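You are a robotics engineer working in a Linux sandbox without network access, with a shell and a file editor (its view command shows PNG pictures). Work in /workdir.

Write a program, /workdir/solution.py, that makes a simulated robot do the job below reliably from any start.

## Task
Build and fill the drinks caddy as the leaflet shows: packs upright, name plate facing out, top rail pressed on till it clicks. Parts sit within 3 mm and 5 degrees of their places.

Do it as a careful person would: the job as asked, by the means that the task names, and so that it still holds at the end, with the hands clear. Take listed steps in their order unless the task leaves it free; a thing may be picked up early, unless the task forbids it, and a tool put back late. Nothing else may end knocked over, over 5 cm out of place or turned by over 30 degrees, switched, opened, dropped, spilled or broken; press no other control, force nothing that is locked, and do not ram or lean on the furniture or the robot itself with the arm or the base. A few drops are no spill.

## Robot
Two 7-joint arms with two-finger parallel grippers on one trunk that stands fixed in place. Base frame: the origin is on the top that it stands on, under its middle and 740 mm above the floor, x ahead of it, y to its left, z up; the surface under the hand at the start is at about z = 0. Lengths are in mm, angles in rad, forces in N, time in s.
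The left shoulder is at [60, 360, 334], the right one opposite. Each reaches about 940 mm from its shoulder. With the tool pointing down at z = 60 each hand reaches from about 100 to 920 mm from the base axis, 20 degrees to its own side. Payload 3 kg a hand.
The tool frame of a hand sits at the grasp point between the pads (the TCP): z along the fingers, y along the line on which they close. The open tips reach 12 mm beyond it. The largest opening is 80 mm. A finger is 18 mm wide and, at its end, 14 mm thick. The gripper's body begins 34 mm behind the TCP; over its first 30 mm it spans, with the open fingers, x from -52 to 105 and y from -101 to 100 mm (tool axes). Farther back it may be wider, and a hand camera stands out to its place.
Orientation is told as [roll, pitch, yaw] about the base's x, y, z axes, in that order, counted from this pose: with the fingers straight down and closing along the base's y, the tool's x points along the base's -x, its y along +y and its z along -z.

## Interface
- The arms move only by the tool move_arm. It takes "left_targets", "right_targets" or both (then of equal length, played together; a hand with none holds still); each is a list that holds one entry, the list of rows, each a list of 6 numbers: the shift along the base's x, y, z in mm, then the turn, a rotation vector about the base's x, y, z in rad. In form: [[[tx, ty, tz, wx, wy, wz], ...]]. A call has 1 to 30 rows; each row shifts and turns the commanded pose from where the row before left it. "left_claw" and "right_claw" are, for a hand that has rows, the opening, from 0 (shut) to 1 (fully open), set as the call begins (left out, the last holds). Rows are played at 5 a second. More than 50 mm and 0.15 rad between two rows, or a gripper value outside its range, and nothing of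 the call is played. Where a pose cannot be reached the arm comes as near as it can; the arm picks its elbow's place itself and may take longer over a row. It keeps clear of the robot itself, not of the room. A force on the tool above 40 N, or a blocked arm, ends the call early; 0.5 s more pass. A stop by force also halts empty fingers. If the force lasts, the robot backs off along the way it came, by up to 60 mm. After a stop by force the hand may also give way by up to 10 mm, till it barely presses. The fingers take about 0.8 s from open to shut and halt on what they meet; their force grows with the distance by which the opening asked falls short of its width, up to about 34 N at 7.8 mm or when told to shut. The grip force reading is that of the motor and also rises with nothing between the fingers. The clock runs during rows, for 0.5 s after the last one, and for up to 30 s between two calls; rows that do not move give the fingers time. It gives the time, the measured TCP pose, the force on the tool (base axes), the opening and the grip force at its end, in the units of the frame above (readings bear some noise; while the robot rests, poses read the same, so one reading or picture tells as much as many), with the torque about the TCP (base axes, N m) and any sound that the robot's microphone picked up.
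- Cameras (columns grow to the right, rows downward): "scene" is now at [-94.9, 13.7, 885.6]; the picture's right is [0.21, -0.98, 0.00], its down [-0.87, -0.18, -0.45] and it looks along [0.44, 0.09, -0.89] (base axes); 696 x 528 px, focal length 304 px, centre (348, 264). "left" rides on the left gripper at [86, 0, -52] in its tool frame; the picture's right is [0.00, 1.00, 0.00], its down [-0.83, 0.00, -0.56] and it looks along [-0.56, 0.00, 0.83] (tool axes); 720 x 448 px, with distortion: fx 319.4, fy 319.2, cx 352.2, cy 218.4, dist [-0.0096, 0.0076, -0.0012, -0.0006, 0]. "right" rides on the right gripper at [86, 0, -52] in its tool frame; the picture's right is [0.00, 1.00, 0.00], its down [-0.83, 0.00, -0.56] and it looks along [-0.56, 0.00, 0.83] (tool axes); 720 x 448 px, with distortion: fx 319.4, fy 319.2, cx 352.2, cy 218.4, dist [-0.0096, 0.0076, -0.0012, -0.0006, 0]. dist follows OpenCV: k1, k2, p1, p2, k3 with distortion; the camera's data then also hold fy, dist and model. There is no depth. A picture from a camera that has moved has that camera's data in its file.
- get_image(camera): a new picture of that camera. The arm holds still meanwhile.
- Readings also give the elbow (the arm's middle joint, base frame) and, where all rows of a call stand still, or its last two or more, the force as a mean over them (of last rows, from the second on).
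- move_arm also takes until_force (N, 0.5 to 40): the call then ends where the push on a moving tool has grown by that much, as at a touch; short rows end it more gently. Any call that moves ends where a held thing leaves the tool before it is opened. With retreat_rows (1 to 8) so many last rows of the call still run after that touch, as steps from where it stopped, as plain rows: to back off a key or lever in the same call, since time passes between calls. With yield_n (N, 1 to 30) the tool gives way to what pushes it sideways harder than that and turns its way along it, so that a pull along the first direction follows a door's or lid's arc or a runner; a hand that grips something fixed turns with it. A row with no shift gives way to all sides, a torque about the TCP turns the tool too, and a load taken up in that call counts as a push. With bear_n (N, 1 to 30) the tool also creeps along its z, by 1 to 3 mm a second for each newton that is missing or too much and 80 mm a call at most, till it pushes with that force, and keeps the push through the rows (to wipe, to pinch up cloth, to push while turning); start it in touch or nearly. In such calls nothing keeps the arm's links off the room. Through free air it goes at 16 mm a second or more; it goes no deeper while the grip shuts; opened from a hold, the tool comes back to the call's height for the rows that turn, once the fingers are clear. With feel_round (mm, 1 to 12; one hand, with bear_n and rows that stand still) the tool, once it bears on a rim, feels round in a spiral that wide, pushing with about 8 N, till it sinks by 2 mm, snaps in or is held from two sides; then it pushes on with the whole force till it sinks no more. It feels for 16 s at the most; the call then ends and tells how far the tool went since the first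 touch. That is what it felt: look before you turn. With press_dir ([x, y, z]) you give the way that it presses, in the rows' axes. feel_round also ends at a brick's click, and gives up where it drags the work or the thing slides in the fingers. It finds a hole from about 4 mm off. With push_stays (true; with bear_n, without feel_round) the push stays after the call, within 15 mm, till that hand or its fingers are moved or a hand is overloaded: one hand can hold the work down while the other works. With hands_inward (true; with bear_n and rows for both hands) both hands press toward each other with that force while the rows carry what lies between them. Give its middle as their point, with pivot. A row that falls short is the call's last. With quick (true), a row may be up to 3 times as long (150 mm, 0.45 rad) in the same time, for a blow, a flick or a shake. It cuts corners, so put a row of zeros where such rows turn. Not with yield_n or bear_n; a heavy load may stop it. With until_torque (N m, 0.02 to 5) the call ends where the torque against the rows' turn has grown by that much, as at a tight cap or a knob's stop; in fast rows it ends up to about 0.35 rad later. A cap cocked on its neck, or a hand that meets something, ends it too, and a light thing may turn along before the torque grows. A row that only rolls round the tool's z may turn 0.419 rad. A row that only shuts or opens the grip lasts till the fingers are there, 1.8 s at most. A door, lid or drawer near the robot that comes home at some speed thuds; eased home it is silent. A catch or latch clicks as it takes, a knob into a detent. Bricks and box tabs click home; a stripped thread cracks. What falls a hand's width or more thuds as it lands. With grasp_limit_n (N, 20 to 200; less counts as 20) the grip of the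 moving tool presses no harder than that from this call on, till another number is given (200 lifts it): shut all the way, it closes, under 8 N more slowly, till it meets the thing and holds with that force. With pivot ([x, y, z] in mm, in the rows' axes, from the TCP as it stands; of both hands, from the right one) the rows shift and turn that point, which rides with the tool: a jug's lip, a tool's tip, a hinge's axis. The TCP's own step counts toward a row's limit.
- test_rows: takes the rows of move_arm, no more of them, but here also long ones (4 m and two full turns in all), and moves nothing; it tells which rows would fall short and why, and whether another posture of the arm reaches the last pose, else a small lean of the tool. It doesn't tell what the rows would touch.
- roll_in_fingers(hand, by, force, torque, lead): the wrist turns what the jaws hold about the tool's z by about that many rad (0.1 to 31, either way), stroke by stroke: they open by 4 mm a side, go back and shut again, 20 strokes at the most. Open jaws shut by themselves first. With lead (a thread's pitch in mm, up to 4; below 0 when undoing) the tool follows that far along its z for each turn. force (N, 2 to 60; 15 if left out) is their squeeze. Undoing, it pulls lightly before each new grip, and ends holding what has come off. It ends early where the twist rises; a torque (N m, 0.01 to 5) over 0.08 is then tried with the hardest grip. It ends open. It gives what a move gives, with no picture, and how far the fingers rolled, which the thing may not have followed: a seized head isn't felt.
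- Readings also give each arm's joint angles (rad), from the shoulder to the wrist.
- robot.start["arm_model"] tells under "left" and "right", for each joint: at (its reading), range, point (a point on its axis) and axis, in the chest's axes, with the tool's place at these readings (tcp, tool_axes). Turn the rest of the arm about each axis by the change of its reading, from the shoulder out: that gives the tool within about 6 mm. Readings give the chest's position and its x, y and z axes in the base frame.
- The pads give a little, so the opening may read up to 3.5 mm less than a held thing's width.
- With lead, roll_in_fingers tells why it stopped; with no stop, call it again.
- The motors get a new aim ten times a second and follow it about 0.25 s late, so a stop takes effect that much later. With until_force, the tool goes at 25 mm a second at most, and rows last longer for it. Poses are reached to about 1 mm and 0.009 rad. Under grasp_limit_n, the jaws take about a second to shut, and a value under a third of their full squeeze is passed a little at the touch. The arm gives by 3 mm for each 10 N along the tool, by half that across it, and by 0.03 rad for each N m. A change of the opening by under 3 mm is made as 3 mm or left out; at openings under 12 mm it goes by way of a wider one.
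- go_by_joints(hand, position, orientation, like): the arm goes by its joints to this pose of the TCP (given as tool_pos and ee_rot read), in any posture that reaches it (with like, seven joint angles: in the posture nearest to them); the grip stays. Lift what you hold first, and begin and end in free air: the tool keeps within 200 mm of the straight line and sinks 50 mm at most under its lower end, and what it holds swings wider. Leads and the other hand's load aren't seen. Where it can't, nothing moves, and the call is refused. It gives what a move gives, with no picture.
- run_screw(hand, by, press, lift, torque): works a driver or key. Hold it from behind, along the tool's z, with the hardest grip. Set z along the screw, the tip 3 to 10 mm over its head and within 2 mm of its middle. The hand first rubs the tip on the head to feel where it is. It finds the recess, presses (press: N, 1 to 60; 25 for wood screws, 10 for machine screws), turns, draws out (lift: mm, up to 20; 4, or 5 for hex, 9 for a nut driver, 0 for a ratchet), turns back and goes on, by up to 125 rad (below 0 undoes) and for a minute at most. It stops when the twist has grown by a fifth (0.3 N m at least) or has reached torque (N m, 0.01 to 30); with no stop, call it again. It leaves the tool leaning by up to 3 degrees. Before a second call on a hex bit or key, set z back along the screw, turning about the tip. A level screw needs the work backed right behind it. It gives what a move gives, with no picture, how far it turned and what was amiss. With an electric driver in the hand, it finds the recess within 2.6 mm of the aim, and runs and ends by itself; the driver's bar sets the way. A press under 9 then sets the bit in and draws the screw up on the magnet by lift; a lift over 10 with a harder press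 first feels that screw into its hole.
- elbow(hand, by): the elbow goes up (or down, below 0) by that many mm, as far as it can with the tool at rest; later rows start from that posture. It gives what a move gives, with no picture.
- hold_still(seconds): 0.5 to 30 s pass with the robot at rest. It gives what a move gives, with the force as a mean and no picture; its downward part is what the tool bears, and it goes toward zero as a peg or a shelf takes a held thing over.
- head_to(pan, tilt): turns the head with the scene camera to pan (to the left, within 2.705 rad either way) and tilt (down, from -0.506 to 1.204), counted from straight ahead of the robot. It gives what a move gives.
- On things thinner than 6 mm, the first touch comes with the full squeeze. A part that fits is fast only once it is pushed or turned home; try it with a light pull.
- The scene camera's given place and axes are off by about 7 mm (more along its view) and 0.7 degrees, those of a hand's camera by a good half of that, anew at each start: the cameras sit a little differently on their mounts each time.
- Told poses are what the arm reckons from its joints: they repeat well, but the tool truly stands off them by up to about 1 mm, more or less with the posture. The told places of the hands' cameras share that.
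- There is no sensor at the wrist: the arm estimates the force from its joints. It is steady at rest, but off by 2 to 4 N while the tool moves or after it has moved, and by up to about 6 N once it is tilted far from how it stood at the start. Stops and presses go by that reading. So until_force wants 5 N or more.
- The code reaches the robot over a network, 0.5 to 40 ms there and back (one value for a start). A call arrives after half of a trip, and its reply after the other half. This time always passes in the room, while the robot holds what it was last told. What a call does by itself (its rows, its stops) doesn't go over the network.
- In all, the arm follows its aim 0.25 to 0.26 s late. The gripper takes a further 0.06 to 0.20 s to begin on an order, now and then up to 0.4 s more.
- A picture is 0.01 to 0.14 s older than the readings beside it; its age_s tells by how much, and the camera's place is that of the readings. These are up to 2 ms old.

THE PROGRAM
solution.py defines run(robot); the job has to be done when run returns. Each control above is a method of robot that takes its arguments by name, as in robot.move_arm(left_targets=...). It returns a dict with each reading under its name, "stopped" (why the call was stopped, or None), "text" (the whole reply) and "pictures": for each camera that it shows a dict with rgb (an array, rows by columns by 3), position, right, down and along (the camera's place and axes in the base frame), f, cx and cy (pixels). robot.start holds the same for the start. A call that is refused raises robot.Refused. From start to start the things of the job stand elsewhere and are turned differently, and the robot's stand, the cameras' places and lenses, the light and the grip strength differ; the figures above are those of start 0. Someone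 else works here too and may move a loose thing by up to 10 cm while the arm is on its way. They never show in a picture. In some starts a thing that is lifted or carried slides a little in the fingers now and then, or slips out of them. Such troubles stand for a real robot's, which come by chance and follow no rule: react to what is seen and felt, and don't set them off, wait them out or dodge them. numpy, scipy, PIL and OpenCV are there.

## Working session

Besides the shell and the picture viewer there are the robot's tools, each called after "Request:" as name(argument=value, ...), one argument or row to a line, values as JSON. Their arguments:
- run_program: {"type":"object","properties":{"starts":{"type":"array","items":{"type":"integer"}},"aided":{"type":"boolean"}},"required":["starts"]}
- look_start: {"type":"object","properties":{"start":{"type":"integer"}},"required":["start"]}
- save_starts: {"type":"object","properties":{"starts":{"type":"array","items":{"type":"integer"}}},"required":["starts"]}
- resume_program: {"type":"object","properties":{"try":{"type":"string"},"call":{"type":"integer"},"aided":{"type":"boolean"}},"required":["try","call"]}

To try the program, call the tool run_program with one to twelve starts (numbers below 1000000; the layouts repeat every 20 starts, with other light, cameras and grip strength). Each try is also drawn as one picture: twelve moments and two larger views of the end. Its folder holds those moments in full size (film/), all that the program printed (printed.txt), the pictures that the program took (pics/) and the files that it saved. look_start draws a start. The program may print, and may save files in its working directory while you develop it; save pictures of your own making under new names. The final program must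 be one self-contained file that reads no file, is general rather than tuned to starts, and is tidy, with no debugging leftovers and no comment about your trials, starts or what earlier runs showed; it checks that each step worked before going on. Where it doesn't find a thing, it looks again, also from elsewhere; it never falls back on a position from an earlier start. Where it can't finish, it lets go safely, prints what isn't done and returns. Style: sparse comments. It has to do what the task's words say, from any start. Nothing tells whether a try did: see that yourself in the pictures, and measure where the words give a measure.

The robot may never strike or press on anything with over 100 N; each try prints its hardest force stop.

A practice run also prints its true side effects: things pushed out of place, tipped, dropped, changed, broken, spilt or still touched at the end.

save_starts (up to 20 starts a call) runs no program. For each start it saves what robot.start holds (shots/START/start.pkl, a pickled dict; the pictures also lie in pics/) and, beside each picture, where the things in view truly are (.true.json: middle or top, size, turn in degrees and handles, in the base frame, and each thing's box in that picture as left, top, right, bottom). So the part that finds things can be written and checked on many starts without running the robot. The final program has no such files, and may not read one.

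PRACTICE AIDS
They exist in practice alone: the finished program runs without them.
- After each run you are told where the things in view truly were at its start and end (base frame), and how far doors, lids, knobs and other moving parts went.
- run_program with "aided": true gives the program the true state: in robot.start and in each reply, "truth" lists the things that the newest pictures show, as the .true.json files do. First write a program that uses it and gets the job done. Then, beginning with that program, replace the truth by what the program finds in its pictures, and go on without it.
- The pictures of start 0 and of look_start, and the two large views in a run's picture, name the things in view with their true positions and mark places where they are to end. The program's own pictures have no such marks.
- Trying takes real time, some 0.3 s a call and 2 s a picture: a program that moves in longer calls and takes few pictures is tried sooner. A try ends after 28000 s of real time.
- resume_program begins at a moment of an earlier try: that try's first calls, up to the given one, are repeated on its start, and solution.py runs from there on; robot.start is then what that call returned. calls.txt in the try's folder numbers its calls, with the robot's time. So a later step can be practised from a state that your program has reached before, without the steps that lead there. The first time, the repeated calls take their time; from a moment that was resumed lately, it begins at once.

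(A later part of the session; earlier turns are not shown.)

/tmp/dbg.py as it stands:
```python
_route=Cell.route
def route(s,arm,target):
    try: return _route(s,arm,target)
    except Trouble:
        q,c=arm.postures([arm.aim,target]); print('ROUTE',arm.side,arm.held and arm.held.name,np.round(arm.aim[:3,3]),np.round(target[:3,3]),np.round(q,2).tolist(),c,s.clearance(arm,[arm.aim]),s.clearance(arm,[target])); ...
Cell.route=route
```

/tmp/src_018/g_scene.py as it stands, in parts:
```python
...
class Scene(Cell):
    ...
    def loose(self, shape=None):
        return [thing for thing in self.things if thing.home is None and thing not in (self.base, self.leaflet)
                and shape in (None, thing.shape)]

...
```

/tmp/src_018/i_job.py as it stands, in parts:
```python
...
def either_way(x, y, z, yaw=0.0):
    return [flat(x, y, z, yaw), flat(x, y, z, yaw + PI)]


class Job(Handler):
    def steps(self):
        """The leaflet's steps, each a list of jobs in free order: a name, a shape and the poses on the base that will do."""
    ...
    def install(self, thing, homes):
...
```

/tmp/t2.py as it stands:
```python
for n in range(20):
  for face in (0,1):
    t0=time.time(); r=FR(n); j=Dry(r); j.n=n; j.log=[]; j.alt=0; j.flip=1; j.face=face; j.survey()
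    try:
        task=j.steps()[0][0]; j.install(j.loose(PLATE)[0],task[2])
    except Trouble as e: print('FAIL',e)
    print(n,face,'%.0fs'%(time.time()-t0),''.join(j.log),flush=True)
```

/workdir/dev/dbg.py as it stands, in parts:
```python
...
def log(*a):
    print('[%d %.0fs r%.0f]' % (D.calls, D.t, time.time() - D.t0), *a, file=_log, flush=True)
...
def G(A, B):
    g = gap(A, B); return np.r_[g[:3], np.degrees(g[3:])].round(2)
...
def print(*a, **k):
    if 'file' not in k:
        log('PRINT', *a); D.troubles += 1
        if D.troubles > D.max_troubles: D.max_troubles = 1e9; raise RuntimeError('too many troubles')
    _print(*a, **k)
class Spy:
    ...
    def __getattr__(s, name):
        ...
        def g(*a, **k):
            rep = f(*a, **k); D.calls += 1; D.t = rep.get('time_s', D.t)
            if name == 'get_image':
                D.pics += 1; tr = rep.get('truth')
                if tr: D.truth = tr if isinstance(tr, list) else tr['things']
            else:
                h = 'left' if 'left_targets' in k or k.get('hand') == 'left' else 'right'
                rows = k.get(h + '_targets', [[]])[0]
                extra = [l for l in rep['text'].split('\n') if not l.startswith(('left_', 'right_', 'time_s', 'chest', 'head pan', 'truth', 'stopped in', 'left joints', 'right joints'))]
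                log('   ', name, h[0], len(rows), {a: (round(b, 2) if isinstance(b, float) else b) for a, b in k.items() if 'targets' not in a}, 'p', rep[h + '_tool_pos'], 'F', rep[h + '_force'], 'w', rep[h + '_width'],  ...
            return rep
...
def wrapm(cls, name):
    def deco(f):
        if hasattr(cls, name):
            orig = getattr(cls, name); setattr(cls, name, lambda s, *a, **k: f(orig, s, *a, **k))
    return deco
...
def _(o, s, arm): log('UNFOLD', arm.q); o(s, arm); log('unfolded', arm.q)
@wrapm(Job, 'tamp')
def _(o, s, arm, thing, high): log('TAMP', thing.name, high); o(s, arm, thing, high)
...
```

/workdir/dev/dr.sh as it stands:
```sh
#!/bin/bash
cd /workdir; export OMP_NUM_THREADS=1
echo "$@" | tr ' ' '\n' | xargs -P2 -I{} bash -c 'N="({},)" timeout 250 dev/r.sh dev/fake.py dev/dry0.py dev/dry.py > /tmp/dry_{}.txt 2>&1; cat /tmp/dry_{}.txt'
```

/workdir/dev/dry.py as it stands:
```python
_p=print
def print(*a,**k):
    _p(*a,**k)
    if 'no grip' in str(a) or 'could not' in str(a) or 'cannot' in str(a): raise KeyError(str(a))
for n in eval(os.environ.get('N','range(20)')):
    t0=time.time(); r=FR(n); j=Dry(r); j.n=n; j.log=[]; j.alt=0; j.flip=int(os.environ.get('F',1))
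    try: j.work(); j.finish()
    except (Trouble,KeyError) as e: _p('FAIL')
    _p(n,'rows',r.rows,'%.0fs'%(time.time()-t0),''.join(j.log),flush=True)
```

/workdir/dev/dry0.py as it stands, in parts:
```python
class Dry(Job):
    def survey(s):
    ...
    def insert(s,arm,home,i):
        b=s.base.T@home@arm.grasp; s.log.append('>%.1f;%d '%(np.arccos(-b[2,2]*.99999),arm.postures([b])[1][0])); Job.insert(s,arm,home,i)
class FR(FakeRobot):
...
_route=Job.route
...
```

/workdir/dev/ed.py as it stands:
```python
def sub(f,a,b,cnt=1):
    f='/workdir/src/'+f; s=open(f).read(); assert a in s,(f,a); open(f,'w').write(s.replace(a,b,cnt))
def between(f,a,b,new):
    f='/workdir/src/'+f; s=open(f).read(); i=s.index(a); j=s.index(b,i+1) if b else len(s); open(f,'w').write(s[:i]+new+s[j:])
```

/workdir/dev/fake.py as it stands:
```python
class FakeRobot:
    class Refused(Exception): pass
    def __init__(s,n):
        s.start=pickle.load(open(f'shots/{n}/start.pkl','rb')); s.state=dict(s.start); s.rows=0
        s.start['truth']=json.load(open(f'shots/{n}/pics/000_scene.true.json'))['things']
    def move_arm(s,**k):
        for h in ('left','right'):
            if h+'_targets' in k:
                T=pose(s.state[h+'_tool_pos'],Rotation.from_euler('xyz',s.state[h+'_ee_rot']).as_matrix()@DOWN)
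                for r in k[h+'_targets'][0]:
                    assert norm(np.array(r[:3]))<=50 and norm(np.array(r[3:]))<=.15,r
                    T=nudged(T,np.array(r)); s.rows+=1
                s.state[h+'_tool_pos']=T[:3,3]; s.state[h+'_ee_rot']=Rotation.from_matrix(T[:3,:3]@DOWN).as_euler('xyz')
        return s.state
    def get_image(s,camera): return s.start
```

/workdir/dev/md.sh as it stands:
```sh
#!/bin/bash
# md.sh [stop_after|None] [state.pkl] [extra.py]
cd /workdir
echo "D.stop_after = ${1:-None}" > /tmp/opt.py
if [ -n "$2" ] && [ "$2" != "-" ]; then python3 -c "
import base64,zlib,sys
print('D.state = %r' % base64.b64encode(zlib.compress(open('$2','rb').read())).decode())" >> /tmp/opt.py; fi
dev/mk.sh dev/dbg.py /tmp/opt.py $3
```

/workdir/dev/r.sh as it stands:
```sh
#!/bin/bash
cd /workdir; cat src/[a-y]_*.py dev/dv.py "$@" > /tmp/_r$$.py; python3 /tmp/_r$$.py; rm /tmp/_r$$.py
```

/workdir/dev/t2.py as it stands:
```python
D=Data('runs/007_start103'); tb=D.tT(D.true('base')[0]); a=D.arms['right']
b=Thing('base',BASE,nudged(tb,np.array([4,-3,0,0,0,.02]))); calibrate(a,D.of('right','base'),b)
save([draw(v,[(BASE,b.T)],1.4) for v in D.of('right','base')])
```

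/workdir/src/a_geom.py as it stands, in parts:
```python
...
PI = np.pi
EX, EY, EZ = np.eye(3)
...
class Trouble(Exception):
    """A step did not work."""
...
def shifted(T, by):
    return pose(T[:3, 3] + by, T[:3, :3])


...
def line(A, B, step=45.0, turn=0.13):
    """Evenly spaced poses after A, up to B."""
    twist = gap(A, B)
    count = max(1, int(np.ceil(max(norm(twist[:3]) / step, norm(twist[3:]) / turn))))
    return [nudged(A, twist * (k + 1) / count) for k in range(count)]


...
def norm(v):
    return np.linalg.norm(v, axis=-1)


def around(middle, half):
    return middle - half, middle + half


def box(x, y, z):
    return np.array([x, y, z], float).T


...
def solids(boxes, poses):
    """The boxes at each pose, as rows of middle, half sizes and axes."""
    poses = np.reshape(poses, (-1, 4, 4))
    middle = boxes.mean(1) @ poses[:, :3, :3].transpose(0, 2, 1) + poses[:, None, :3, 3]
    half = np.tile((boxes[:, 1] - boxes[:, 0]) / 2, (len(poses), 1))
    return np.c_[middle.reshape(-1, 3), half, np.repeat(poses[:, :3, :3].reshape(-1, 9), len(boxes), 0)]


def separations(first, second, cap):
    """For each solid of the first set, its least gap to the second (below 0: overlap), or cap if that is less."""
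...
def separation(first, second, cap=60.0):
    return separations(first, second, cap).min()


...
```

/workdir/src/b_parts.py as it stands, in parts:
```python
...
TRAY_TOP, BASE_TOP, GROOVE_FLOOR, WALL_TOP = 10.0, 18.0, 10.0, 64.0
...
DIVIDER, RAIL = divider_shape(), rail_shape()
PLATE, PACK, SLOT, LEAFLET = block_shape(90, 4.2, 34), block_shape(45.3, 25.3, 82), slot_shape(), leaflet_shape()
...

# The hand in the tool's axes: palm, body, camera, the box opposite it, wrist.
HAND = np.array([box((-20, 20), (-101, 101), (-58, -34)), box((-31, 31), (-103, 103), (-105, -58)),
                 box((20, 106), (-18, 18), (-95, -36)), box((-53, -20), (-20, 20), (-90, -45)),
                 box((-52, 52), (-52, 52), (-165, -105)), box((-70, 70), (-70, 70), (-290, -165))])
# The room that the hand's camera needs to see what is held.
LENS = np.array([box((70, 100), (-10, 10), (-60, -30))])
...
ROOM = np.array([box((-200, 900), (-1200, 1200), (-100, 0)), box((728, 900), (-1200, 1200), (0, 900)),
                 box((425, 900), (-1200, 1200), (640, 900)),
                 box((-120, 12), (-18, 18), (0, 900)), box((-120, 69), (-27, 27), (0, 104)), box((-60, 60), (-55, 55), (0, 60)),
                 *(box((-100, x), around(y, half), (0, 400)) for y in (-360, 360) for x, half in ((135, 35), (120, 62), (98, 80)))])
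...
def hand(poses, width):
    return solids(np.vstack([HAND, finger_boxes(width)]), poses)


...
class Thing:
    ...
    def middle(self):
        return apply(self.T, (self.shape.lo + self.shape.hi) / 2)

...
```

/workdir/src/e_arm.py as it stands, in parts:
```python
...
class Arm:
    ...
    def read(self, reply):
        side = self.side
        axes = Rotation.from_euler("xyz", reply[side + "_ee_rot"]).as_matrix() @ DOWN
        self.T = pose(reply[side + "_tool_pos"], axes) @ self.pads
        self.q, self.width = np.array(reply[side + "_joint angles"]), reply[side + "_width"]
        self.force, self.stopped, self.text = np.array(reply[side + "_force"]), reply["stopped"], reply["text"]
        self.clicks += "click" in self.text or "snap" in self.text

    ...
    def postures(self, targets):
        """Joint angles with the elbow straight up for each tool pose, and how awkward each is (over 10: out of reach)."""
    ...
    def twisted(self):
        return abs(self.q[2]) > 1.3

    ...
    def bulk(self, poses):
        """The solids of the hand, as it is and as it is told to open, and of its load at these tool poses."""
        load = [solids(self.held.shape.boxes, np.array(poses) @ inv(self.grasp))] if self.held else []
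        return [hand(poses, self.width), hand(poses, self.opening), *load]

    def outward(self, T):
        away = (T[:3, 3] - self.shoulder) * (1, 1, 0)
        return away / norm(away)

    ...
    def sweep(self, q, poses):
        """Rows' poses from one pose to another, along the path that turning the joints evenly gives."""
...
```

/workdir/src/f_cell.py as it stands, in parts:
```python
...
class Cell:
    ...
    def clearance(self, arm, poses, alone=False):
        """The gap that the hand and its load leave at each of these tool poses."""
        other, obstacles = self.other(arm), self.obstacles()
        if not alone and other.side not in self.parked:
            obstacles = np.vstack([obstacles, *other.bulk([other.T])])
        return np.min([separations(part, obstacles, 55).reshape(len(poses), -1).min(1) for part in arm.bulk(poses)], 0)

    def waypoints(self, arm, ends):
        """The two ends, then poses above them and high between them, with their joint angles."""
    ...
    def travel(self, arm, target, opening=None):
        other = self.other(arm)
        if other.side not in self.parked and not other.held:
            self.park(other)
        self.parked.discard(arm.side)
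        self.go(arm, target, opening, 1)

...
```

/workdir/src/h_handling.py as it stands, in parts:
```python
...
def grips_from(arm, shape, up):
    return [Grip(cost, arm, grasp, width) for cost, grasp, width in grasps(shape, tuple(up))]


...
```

```bash
cd /workdir && python3 - <<'E'
s=open('/workdir/dev/fake.py').read()
s=s.replace("s.rows=0\n","s.rows=0\n        for h in ('left','right'): s.state[h+'_joint angles']=[*s.state[h+'_joint angles'][:2],0,*s.state[h+'_joint angles'][3:]]\n",1)
open('/workdir/dev/fake.py','w').write(s)
E
sed -i 's/for n in range(20):/for n in eval(os.environ["N"]):/' /tmp/t2.py
export OMP_NUM_THREADS=1; (N="range(5,12)" timeout 550 dev/r.sh dev/fake.py dev/dry0.py /tmp/t2.py > /tmp/a.txt 2>&1 & N="range(12,20)" timeout 550 dev/r.sh dev/fake.py dev/dry0.py /tmp/t2.py > /tmp/b.txt 2>&1; wait); cat /tmp/a.txt /tmp/b.txt
```

```text
5 0 7s coc(0.2;c1)>asidenam(0.4,x-32;c4)>0.4;1 
5 1 12s coc(0.2;c1)>asidenam(0.4;c17)<H0,0><H1,0>>0.6;0 
6 0 20s ber(0.2;c0)>asidecoc(0.2;c0)>asidenam(0.4;c1)>0.4;0 
NO WAY right None [ 568. -400.  108.] [-0.199 -0.    -0.98 ] -> [ 318. -295.   77.] [ 0.     0.371 -0.929] q [[-0.076  0.344  0.     2.215 -0.021  0.782 -0.059]
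 [ 0.264 -0.076  0.     3.009  1.307  0.38  -2.575]] room [ 12.   1.  34.  34.  34.  34. -16. -46.  55.  22.  55.  55.  55.  55.]
name plate: the right hand has no clear way
NO WAY right name plate [ 318. -311.   77.] [ 0.     0.371 -0.929] -> [283.281 132.523 147.   ] [-0.336  0.157 -0.929] q [[ 0.194 -0.083  0.     3.017  1.25   0.394 -2.588]
 [ 1.067  0.289  0.     2.211  0.572  0.754 -2.082]] room [17. 55. 55.  8. 55. 55. 55. 55. 55. 55. 55. 55. 55. 55.]
name plate: the right hand has no clear way
NO WAY right name plate [ 318. -311.   77.] [ 0.     0.371 -0.929] -> [ 560. -190.  200.] [-0.199  0.426 -0.882] q [[ 0.194 -0.083  0.     3.017  1.25   0.394 -2.588]
 [ 0.2    0.195  0.     2.186  0.587  0.972 -0.234]] room [ 17.  36.  55.   8.  55.  34.  34.  21.  -6. -34.  55.  55.  55.  55.]
name plate: the right hand has no clear way
NO WAY right name plate [ 318. -311.   77.] [ 0.     0.371 -0.929] -> [ 560. -190.  200.] [-0.199  0.426 -0.882] q [[ 0.194 -0.083  0.     3.017  1.25   0.394 -2.588]
 [ 0.2    0.195  0.     2.186  0.587  0.972 -0.234]] room [ 17.  36.  55.   8.  55.  34.  34.  21.  -6. -34.  55.  55.  55.  55.]
name plate: the right hand has no clear way
NO WAY right name plate [ 318. -311.   77.] [ 0.     0.371 -0.929] -> [ 560. -190.  200.] [-0.199  0.426 -0.882] q [[ 0.194 -0.083  0.     3.017  1.25   0.394 -2.588]
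 [ 0.2    0.195  0.     2.186  0.587  0.972 -0.234]] room [ 17.  36.  55.   8.  55.  34.  34.  21.  -6. -34.  55.  55.  55.  55.]
name plate: the right hand has no clear way
NO WAY right name plate [ 318. -311.   77.] [ 0.     0.371 -0.929] -> [ 560. -190.  200.] [-0.199  0.426 -0.882] q [[ 0.194 -0.083  0.     3.017  1.25   0.394 -2.588]
 [ 0.2    0.195  0.     2.186  0.587  0.972 -0.234]] room [ 17.  36.  55.   8.  55.  34.  34.  21.  -6. -34.  55.  55.  55.  55.]
name plate: the right hand has no clear way
NO WAY right name plate [ 318. -311.   77.] [ 0.     0.371 -0.929] -> [ 560. -190.  200.] [-0.199  0.426 -0.882] q [[ 0.194 -0.083  0.     3.017  1.25   0.394 -2.588]
 [ 0.2    0.195  0.     2.186  0.587  0.972 -0.234]] room [ 17.  36.  55.   8.  55.  34.  34.  21.  -6. -34.  55.  55.  55.  55.]
name plate: the right hand has no clear way
NO WAY right name plate [ 318. -311.   77.] [ 0.     0.371 -0.929] -> [ 560. -190.  200.] [-0.199  0.426 -0.882] q [[ 0.194 -0.083  0.     3.017  1.25   0.394 -2.588]
 [ 0.2    0.195  0.     2.186  0.587  0.972 -0.234]] room [ 17.  36.  55.   8.  55.  34.  34.  21.  -6. -34.  55.  55.  55.  55.]
name plate: the right hand has no clear way
FAIL the name plate would not go in
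6 1 44s ber(0.2;c0)>asidenam(0.4;c6)>0.4;0 
7 0 2s nam(0.8,x32;c7)>0.8;2 
7 1 4s nam(0.6,x-32;c10)<H0,0>>0.4;0 
8 0 5s coc(0.2;c0)>asidenam(0.6;c4)>0.6;1 
8 1 11s ber/L(0.2;c0)>asidenam(0.6,x-32;c5)>0.6;0 
9 0 12s coc/L(0.0;c0)>asidenam(0.4;c3)>0.4;0 
9 1 16s ber/L(0.0;c0)>asidenam(0.4;c3)>0.4;0 
10 0 15s coc/L(0.0;c0)>asidenam(0.4;c3)>0.4;1 
10 1 12s ber/L(0.0;c0)>asidenam(0.4;c4)>0.4;1 
11 0 16s ber/L(0.0;c0)>asidenam(0.2;c8)>0.2;3 
11 1 9s coc/L(0.0;c0)>asidenam/L(0.4;c4)>0.4;0 
12 0 9s coc/L(0.0;c0)>asidenam/L(0.6;c7)>0.6;0 
12 1 14s ber/L(0.0;c0)>asidenam(0.8,x-32;c7)>0.8;0 
13 0 20s ber/L(0.0;c0)>asidenam(0.4;c3)>0.4;0 
13 1 17s coc/L(0.0;c0)>asidenam(0.4;c2)>0.4;0 
14 0 31s ora/L(0.0;c0)>asidelem/L(0.2;c0)>asideber/L(0.2;c0)>asidenam(0.8,x32;c7)>0.8;1 
14 1 7s coc/L(0.0;c0)>asidenam/L(0.4;c4)>0.4;0 
15 0 13s ber/L(0.0;c0)>asidenam(0.8,x32;c8)>0.8;1 
15 1 7s cof/L(0.0;c0)>asidenam/L(0.4;c4)>0.4;0 
16 0 6s cha/L(0.0;c0)>asidenam/L(0.4,x-32;c5)>0.4;0 
16 1 18s ber/L(0.0;c0)>asidenam(0.4,x-32;c6)>0.4;2 
17 0 17s coc/L(0.0;c0)>asidenam(0.4;c2)>0.4;0 
17 1 15s ber(0.2;c0)>asidenam(0.4;c2)>0.4;0 
NO WAY right None [ 568. -400.  108.] [-0.199  0.    -0.98 ] -> [ 318. -295.   77.] [ 0.     0.371 -0.929] q [[-0.075  0.344  0.     2.216 -0.021  0.782 -0.059]
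 [ 0.265 -0.077  0.     3.01   1.306  0.38  -2.573]] room [ 12.   5.  34.  34.  34.  34. -16. -46.  55.  20.  55.  55.  55.  55.]
name plate: the right hand has no clear way
18 0 19s ber(0.2;c0)>asidenam(0.4;c6)>0.4;0 
18 1 12s coc(0.2;c0)>asidenam(0.4;c2)>0.4;0 
19 0 17s ber(0.2;c0)>asidenam(0.4;c2)>0.4;0 
19 1 18s coc/L(0.0;c0)>asidenam(0.2;c2)>0.2;0 
```

```bash
cd /workdir && cat > /tmp/t.py <<'E'
n=6; r=FR(n); j=Dry(r); j.n=n; j.log=[]; j.alt=0; j.flip=1; j.face=0; j.survey()
_r2=Job.route
def route(s,arm,target):
    try: return _route(s,arm,target)
    except Trouble:
        poses,q=s.waypoints(arm,[arm.aim,target])
        print(arm.width,arm.opening)
        for T in poses[:14]:
            print(T[:3,3].round(0), [(t.name,[round(separation(b,solids(t.boxes,t.T))) for b in arm.bulk([T])]) for t in s.things+s.outlines if t is not arm.held and min(separation(b,solids(t.boxes,t.T)) for b in arm.bulk([T]))<25], min(separation(b,solids(ROOM,np.eye(4))) for b in arm.bulk([T])))
        for t in s.things: print(t.name,t.middle.round(0),t.T[2,2].round(1))
        raise KeyError
Job.route=route
try: j.install(j.loose(PLATE)[0],j.steps()[0][0][2])
except KeyError: pass
E
dev/r.sh dev/fake.py dev/dry0.py /tmp/t.py
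```

```text
(no output)
```

```bash
cd /workdir && sed -i 's/j.face=0/j.face=1/' /tmp/t.py && dev/r.sh dev/fake.py dev/dry0.py /tmp/t.py
```

```text
45.3 16.2
[ 568. -400.  108.] [('berry', [12, 12])] 33.78121631384698
[ 318. -295.   77.] [('divider', [6, 17]), ('name plate', [21, 18]), ('cocoa', [1, 4]), ('coffee', [24, 24])] 60.0
[ 568. -400.  138.] [] 33.781216313846954
[ 568. -400.  178.] [] 33.78121631384698
[ 568. -400.  228.] [] 33.781216313846954
[ 568. -400.  278.] [] 33.781216313846954
[ 618. -404.  158.] [] -16.06358090405479
[ 648. -406.  228.] [] -45.97045923479581
[ 318. -295.  247.] [] 60.0
[ 366. -283.  127.] [('cocoa', [22, 22])] 60.0
[ 396. -275.  197.] [] 60.0
[ 439. -388.  210.] [] 60.0
[ 440. -346.  210.] [] 60.0
[ 436. -303.  210.] [] 60.0
base [243.  84.   9.] 1.0
long side [229. 412.  37.] 1.0
long side [294. 412.  37.] 1.0
middle wall [364. 412.  44.] 1.0
divider [ 226. -155.   33.] 1.0
divider [ 226. -295.   33.] 1.0
divider [ 272. -155.   33.] 1.0
divider [ 272. -295.   33.] 1.0
divider [ 318. -155.   33.] 1.0
name plate [ 318. -295.   27.] 1.0
orange [443. -46.  41.] 1.0
cocoa [ 363. -261.   51.] 1.0
lemon [ 524. -318.   13.] 0.0
mint [ 469. -184.   51.] 1.0
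berry [ 568. -400.   41.] 1.0
coffee [ 446. -261.   51.] 1.0
top rail [434. 412.  46.] 1.0
leaflet [568.  80. 133.] 0.9
chai [ 380. -189.   51.] 1.0
malt [ 446. -117.   51.] 1.0
```

```bash
cd /workdir && cat > /tmp/e.py <<'E'
from ed import *
between('f_cell.py','    def waypoints(self, arm, ends):','        q, cost = arm.postures(ends + raised)','''    def exits(self, arm, T):
        """A few poses near T with much room, to which the straight way is no tighter than T is."""
        twists = np.random.default_rng(0).normal((0, 0, 30, 0, 0, 0), (22, 22, 18, 0.1, 0.1, 0.1), (200, 6))
        room = np.array([self.clearance(arm, twisted(T, twists * share)) for share in (0, 0.25, 0.5, 0.75, 1)])
        merit = room[-1] - 100 * (room.min(0) < room[0] - 1.5) - arm.postures(twisted(T, twists))[1]
        return list(twisted(T, twists[np.argsort(-merit)[:2]]))

    def waypoints(self, arm, ends, cramped):
        """The two ends, then poses above them and high between them, with their joint angles."""
        exits = [U for T in ends for U in self.exits(arm, T)] if cramped else []
        raised = exits + [shifted(T, EZ * by + arm.outward(T) * out) for T in ends + exits
                          for by, out in ((30, 0), (70, 0), (120, 0), (170, 0), (50, 50), (120, 80)) if T[2, 3] + by < 330]
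''')
between('f_cell.py','    def route(self, arm, target):','    def travel(self','''    def route(self, arm, target):
        for margin, cramped in ((50, False), (22, False), (8, False), (8, True), (3, True))[not arm.held:]:
            path = self.shortest(arm, *self.waypoints(arm, [arm.aim, target], cramped), margin)
            if path:
                return path
        raise Trouble("the %s hand has no clear way" % arm.side)

    def shortest(self, arm, poses, q, margin):
        """The shortest way between the first two poses that keeps clear of everything, by more the farther it is from them."""
        def clear(path):
            away = np.maximum(norm(np.array(path)[:, None, :2, 3] - poses[:2, :2, 3]) - 5, 0)
            return self.clearance(arm, path) >= np.minimum((room - 2 + margin / 100 * away).min(1), margin)

        room, legs = self.clearance(arm, poses[:2]), {}
        length = norm(poses[:, None, :3, 3] - poses[:, :3, 3]) / 60 + np.abs(q[:, None] - q).max(2) / 0.2 + 2
        length += 60 * np.maximum(q[:, 3] - 2.93, 0)
        length[:, ~clear(poses)] = 0
        while True:
            previous = dijkstra(length, indices=0, return_predecessors=True)[1]
            if previous[1] < 0:
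                return None
            way = [1]
            while way[0]:
                way.insert(0, previous[way[0]])
            for a, b in zip(way, way[1:]):
                if (a, b) not in legs:
                    path = legs[a, b] = arm.sweep(q[[a, b]], poses[[a, b]])
                    length[a, b] *= clear([T for A, B in zip([poses[a], *path], path) for T in line(A, B, 20, 0.08)]).all()
            if all(length[a, b] for a, b in zip(way, way[1:])):
                return [T for a, b in zip(way, way[1:]) for T in [*legs[a, b], poses[b]]]

''')
E
PYTHONPATH=dev python3 /tmp/e.py; sed -i 's/s.waypoints(arm,\[arm.aim,target\])/s.waypoints(arm,[arm.aim,target],True)/' dev/dry0.py
N="(6,18)" timeout 550 dev/r.sh dev/fake.py dev/dry0.py /tmp/t2.py
```

```text
6 0 14s ber(0.2;c0)>asidecoc(0.2;c0)>asidenam(0.4;c1)>0.4;0 
6 1 13s ber(0.2;c0)>asidenam(0.4;c3)>0.4;0 
18 0 12s ber(0.2;c0)>asidenam(0.4;c3)>0.4;0 
18 1 8s coc(0.2;c0)>asidenam(0.4;c2)>0.4;0 
```

```bash
cd /workdir && dev/dr.sh 1 18 2>&1 | cut -c1-900
```

```text
divider: no grip suits it
FAIL
18 rows 964 67s ber(0.2;c0)>asidenam(0.4;c3)>0.4;0 lon/L(0.6;c5)>0.6;0 lon/L(0.6,x-84;c6)>0.6;0 mid/L(0.2;c2)>0.2;0 div(0.2;c3)>0.2;1 div(0.2;c1)>0.2;0 div(0.8;c7)>0.8;0 min(0.0;c1)>asidediv/L(0.2;c4)>0.2;0 
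1 rows 2078 72s ber/L(0.2;c0)>asidenam(0.8,x32;c8)>0.8;1 lon/L(0.2,x-28;c3)>0.2;0 lon/L(0.6;c2)>0.6;0 mid/L(0.2;c2)>0.2;0 div/L(0.4;c3)>0.4;0 div(0.4;c3)>0.4;0 div(0.2;c1)>0.2;0 div(0.4;c2)>0.4;0 div(0.2;c1)>0.2;0 ber/L(0.2;c3)>0.2;0 cof/L(0.2;c0)>0.2;0 cha/L(0.2;c0)>0.2;0 mal/L(0.2;c1)>0.2;0 ora(0.6;c10)<H0,0>>0.6;0 coc/L(0.4;c1)>0.4;0 lem(0.2;c6)<H0,0>>0.2;0 min/L(0.2;c1)>0.2;0 top/L(0.2;c0)>0.2;0 
```

```bash
cd /workdir && cat > /tmp/t.py <<'E'
n=18; r=FR(n); j=Dry(r); j.n=n; j.log=[]; j.alt=0; j.flip=1; j.face=0; j.survey()
d=j.loose(DIVIDER)[0]
for x in (-112,):
  goals=j.goals(either_way(x,0,BASE_TOP,PI/2))[:1]
  for a in j.arms.values():
    for g in grips_from(a,DIVIDER,EZ):
        T=goals[0]@g.grasp
        q,c=a.postures([shifted(T,EZ*z) for z in (0,35,70)])
        W=T[:3,3]-210*T[:3,2]
        room=[separations(hand(shifted(T,EZ*z),9),solids(ROOM[1:],np.eye(4)),60).min() for z in (0,100)]
        if W[1]<160: print(a.side[0],g.grasp[:3,3],T[:3,0].round(2),'W',W.round(0),'c',c.round(1),'q',q[0].round(2),q[2,3].round(2),'room',np.round(room))
E
dev/r.sh dev/fake.py dev/dry0.py /tmp/t.py
```

```text
l [-23.    0.   41.5] [-0.52 -0.86  0.  ] W [150. 130. 270.] c [100. 100. 100.] q [ 1.2  -0.01  0.    3.16 -0.   -0.01  2.23] 3.2 room [24. 54.]
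l [-23.    0.   41.5] [-0.5  -0.84 -0.2 ] W [129.  94. 265.] c [  2.7 100.  100. ] q [ 1.13 -0.02  0.    3.05 -0.65  0.28 -3.48] 3.11 room [13. 41.]
l [-23.    0.   41.5] [-0.48 -0.8  -0.37] W [110.  63. 255.] c [  0.5   1.7 100. ] q [ 1.25  0.01  0.    2.97 -0.63  0.5  -3.4 ] 3.01 room [-5. -5.]
l [-23.    0.   41.5] [-0.43 -0.71 -0.56] W [ 89.  28. 233.] c [0.1 0.4 0.8] q [ 1.37  0.1   0.    2.86 -0.59  0.75 -3.33] 2.89 room [-28. -28.]
l [-23.    0.   41.5] [-0.36 -0.6  -0.72] W [ 73.   1. 206.] c [0.1 0.1 0.3] q [ 1.46  0.2   0.    2.74 -0.56  0.96 -3.29] 2.78 room [-28. -28.]
l [-23.    0.   41.5] [0.52 0.86 0.  ] W [150. 130. 270.] c [100. 100. 100.] q [ 1.2  -0.01  0.    3.16 -0.   -0.01 -0.91] 3.2 room [54. 54.]
l [-23.    0.   41.5] [0.5  0.84 0.2 ] W [129.  94. 265.] c [  1.9 100.  100. ] q [ 1.13 -0.02  0.    3.05 -0.65  0.28 -0.34] 3.11 room [41. 41.]
l [-23.    0.   41.5] [0.48 0.8  0.37] W [110.  63. 255.] c [0.2 0.4 0.5] q [ 1.25  0.01  0.    2.97 -0.63  0.5  -0.26] 3.01 room [-5. -5.]
l [-23.    0.   41.5] [0.43 0.71 0.56] W [ 89.  28. 233.] c [0.1 0.1 0. ] q [ 1.37  0.1   0.    2.86 -0.59  0.75 -0.19] 2.89 room [-28. -28.]
l [-23.    0.   41.5] [0.36 0.6  0.72] W [ 73.   1. 206.] c [0.1 0.1 0. ] q [ 1.46  0.2   0.    2.74 -0.56  0.96 -0.15] 2.78 room [-28. -28.]
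l [23.   0.  41.5] [-0.5  -0.84 -0.2 ] W [152. 134. 265.] c [100. 100. 100.] q [ 0.91 -0.06  0.    3.11 -0.87  0.24 -3.48] 3.2 room [41. 41.]
l [23.   0.  41.5] [0.5  0.84 0.2 ] W [152. 134. 265.] c [100. 100. 100.] q [ 0.91 -0.06  0.    3.12 -0.87  0.24 -0.34] 3.2 room [41. 41.]
l [23.   0.  41.5] [0.48 0.8  0.37] W [134. 103. 255.] c [  1.7 100.  100. ] q [ 1.07 -0.04  0.    3.05 -0.8   0.46 -0.26] 3.11 room [41. 41.]
l [23.   0.  41.5] [0.43 0.71 0.56] W [113.  68. 233.] c [0.2 0.3 0.4] q [ 1.24  0.04  0.    2.95 -0.73  0.71 -0.18] 3.0 room [-8. -8.]
r [-23.    0.   41.5] [-0.52 -0.86  0.  ] W [150. 130. 270.] c [100. 100. 100.] q [ 1.39  0.39  0.    2.39 -0.    0.37  0.36] 2.41 room [24. 54.]
r [-23.    0.   41.5] [-0.5  -0.84 -0.2 ] W [129.  94. 265.] c [100. 100. 100.] q [ 1.32  0.39  0.    2.47 -0.55  0.11  0.83] 2.52 room [13. 41.]
r [-23.    0.   41.5] [-0.48 -0.8  -0.37] W [110.  63. 255.] c [100.  100.    4.1] q [ 1.25  0.42  0.    2.35 -1.62  0.08  1.82] 2.52 room [-5. -5.]
r [-23.    0.   41.5] [-0.43 -0.71 -0.56] W [ 89.  28. 233.] c [100. 100. 100.] q [ 1.33  0.41  0.    2.32 -2.33  0.24 -3.69] 2.41 room [-28. -28.]
r [-23.    0.   41.5] [-0.36 -0.6  -0.72] W [ 73.   1. 206.] c [  2.2   2.6 100. ] q [ 1.41  0.39  0.    2.4  -2.53  0.49 -3.42] 2.45 room [-28. -28.]
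r [-23.    0.   41.5] [0.52 0.86 0.  ] W [150. 130. 270.] c [100. 100. 100.] q [ 1.39  0.39  0.    2.39 -0.    0.37 -2.78] 2.41 room [54. 54.]
r [-23.    0.   41.5] [0.5  0.84 0.2 ] W [129.  94. 265.] c [100. 100. 100.] q [ 1.32  0.39  0.    2.47 -0.55  0.11 -2.31] 2.52 room [41. 41.]
r [-23.    0.   41.5] [0.48 0.8  0.37] W [110.  63. 255.] c [100.  100.    4.1] q [ 1.25  0.42  0.    2.35 -1.62  0.08 -1.32] 2.52 room [-5. -5.]
r [-23.    0.   41.5] [0.43 0.71 0.56] W [ 89.  28. 233.] c [2.6 2.4 2.5] q [ 1.33  0.41  0.    2.32 -2.33  0.24 -0.54] 2.41 room [-28. -28.]
r [-23.    0.   41.5] [0.36 0.6  0.72] W [ 73.   1. 206.] c [1.8 1.5 1.3] q [ 1.41  0.39  0.    2.4  -2.53  0.49 -0.28] 2.45 room [-28. -28.]
r [23.   0.  41.5] [-0.5  -0.84 -0.2 ] W [152. 134. 265.] c [100. 100. 100.] q [ 1.32  0.45  0.    2.34 -0.36  0.16  0.65] 2.38 room [41. 41.]
r [23.   0.  41.5] [0.5  0.84 0.2 ] W [152. 134. 265.] c [100. 100. 100.] q [ 1.32  0.45  0.    2.34 -0.36  0.16 -2.5 ] 2.38 room [41. 41.]
r [23.   0.  41.5] [0.48 0.8  0.37] W [134. 103. 255.] c [100. 100. 100.] q [ 1.23  0.49  0.    2.27 -1.36  0.07 -1.59] 2.41 room [41. 41.]
r [23.   0.  41.5] [0.43 0.71 0.56] W [113.  68. 233.] c [4.2 4.4 4.5] q [ 1.29  0.49  0.    2.19 -2.24  0.19 -0.68] 2.29 room [-8. -8.]
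```

```bash
cd /workdir && cat > /tmp/e.py <<'E'
from ed import *
sub('b_parts.py','''box((-52, 52), (-52, 52), (-165, -105)), box((-70, 70), (-70, 70), (-290, -165))])''',
'''box((-52, 52), (-52, 52), (-165, -105)),
                 *(box(around(0, x), around(0, y), (-290, -165)) for x, y in ((70, 36), (57, 57), (36, 70)))])''')
sub('b_parts.py','the box opposite it, wrist.','the box opposite it, flange, round wrist.')
E
PYTHONPATH=dev python3 /tmp/e.py; dev/dr.sh 18 10 2>&1 | cut -c1-900
```

```text
10 rows 1815 116s coc/L(0.0;c0)>asidenam(0.4;c3)>0.4;1 lon/L(0.2,x-28;c3)>0.2;0 lon/L(0.6;c2)>0.6;0 mid/L(0.2;c2)>0.2;0 div/L(0.4;c6)>0.4;0 div/L(0.2;c2)>0.2;0 div/L(0.2;c2)>0.2;0 div(0.4;c3)>0.4;0 cha(0.2;c0)>asidediv/L(0.4;c4)>0.4;0 mal/L(0.4;c2)>0.4;0 cha/L(0.2;c1)>0.2;0 cof/L(0.2;c0)>0.2;0 ber/L(0.2;c1)>0.2;0 min/L(0.6;c2)>0.6;0 lem/L(0.4;c1)>0.4;0 coc/L(0.2;c0)>0.2;0 ora/L(0.2;c1)>0.2;0 top/L(0.2;c0)>0.2;0 
18 rows 2367 140s ber(0.2;c0)>asidenam(0.4;c3)>0.4;0 lon/L(0.6;c5)>0.6;0 lon/L(0.6,x-84;c6)>0.6;0 mid/L(0.2;c2)>0.2;0 div/L(0.4;c5)>0.4;0 div(0.2;c3)>0.2;1 div(0.8;c7)>0.8;0 min(0.0;c1)>asidediv/L(0.2;c4)>0.2;0 coc(0.2;c1)>asidecha(0.2;c0)>asidediv(0.8;c7)>0.8;0 ber(0.8;c6)>0.8;2 cof/L(0.2;c7)<H0,0>>0.2;0 cha(0.2;c0)>0.2;0 mal(0.0;c1)>0.0;0 ora(0.4;c1)>0.4;0 coc(0.2;c0)>0.2;0 lem(0.2;c5)<H0,0>>0.2;0 min(0.0;c2)>0.0;0 top/L(0.2;c1)>0.2;0 
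```

```bash
cd /workdir && python3 - <<'E'
s=open('dev/dbg.py').read()
s=s.replace("@wrapm(Job, 'tamp')","""@wrapm(Arm, 'straighten')
def _(o, s, room):
    q = s.q; o(s, room)
    if abs(q[2]) > 0.35: log('STRAIGHTEN', s.side, 'room %.0f' % room, q, '->', s.q, 'lag', G(s.aim, s.T))
@wrapm(Job, 'tamp')""")
s=s.replace("for a, b in k.items() if 'targets' not in a}","for a, b in k.items() if 'targets' not in a and a not in ('position', 'like', 'orientation')}")
open('dev/dbg.py','w').write(s)
E
dev/md.sh None; rm -rf /tmp/src_020; cp -r src /tmp/src_020; (nohup dev/dr.sh 0 2 3 4 5 6 7 8 9 11 12 13 14 15 16 17 19 > /tmp/dry_all.txt 2>&1 &)
```

```text
(no output)
```

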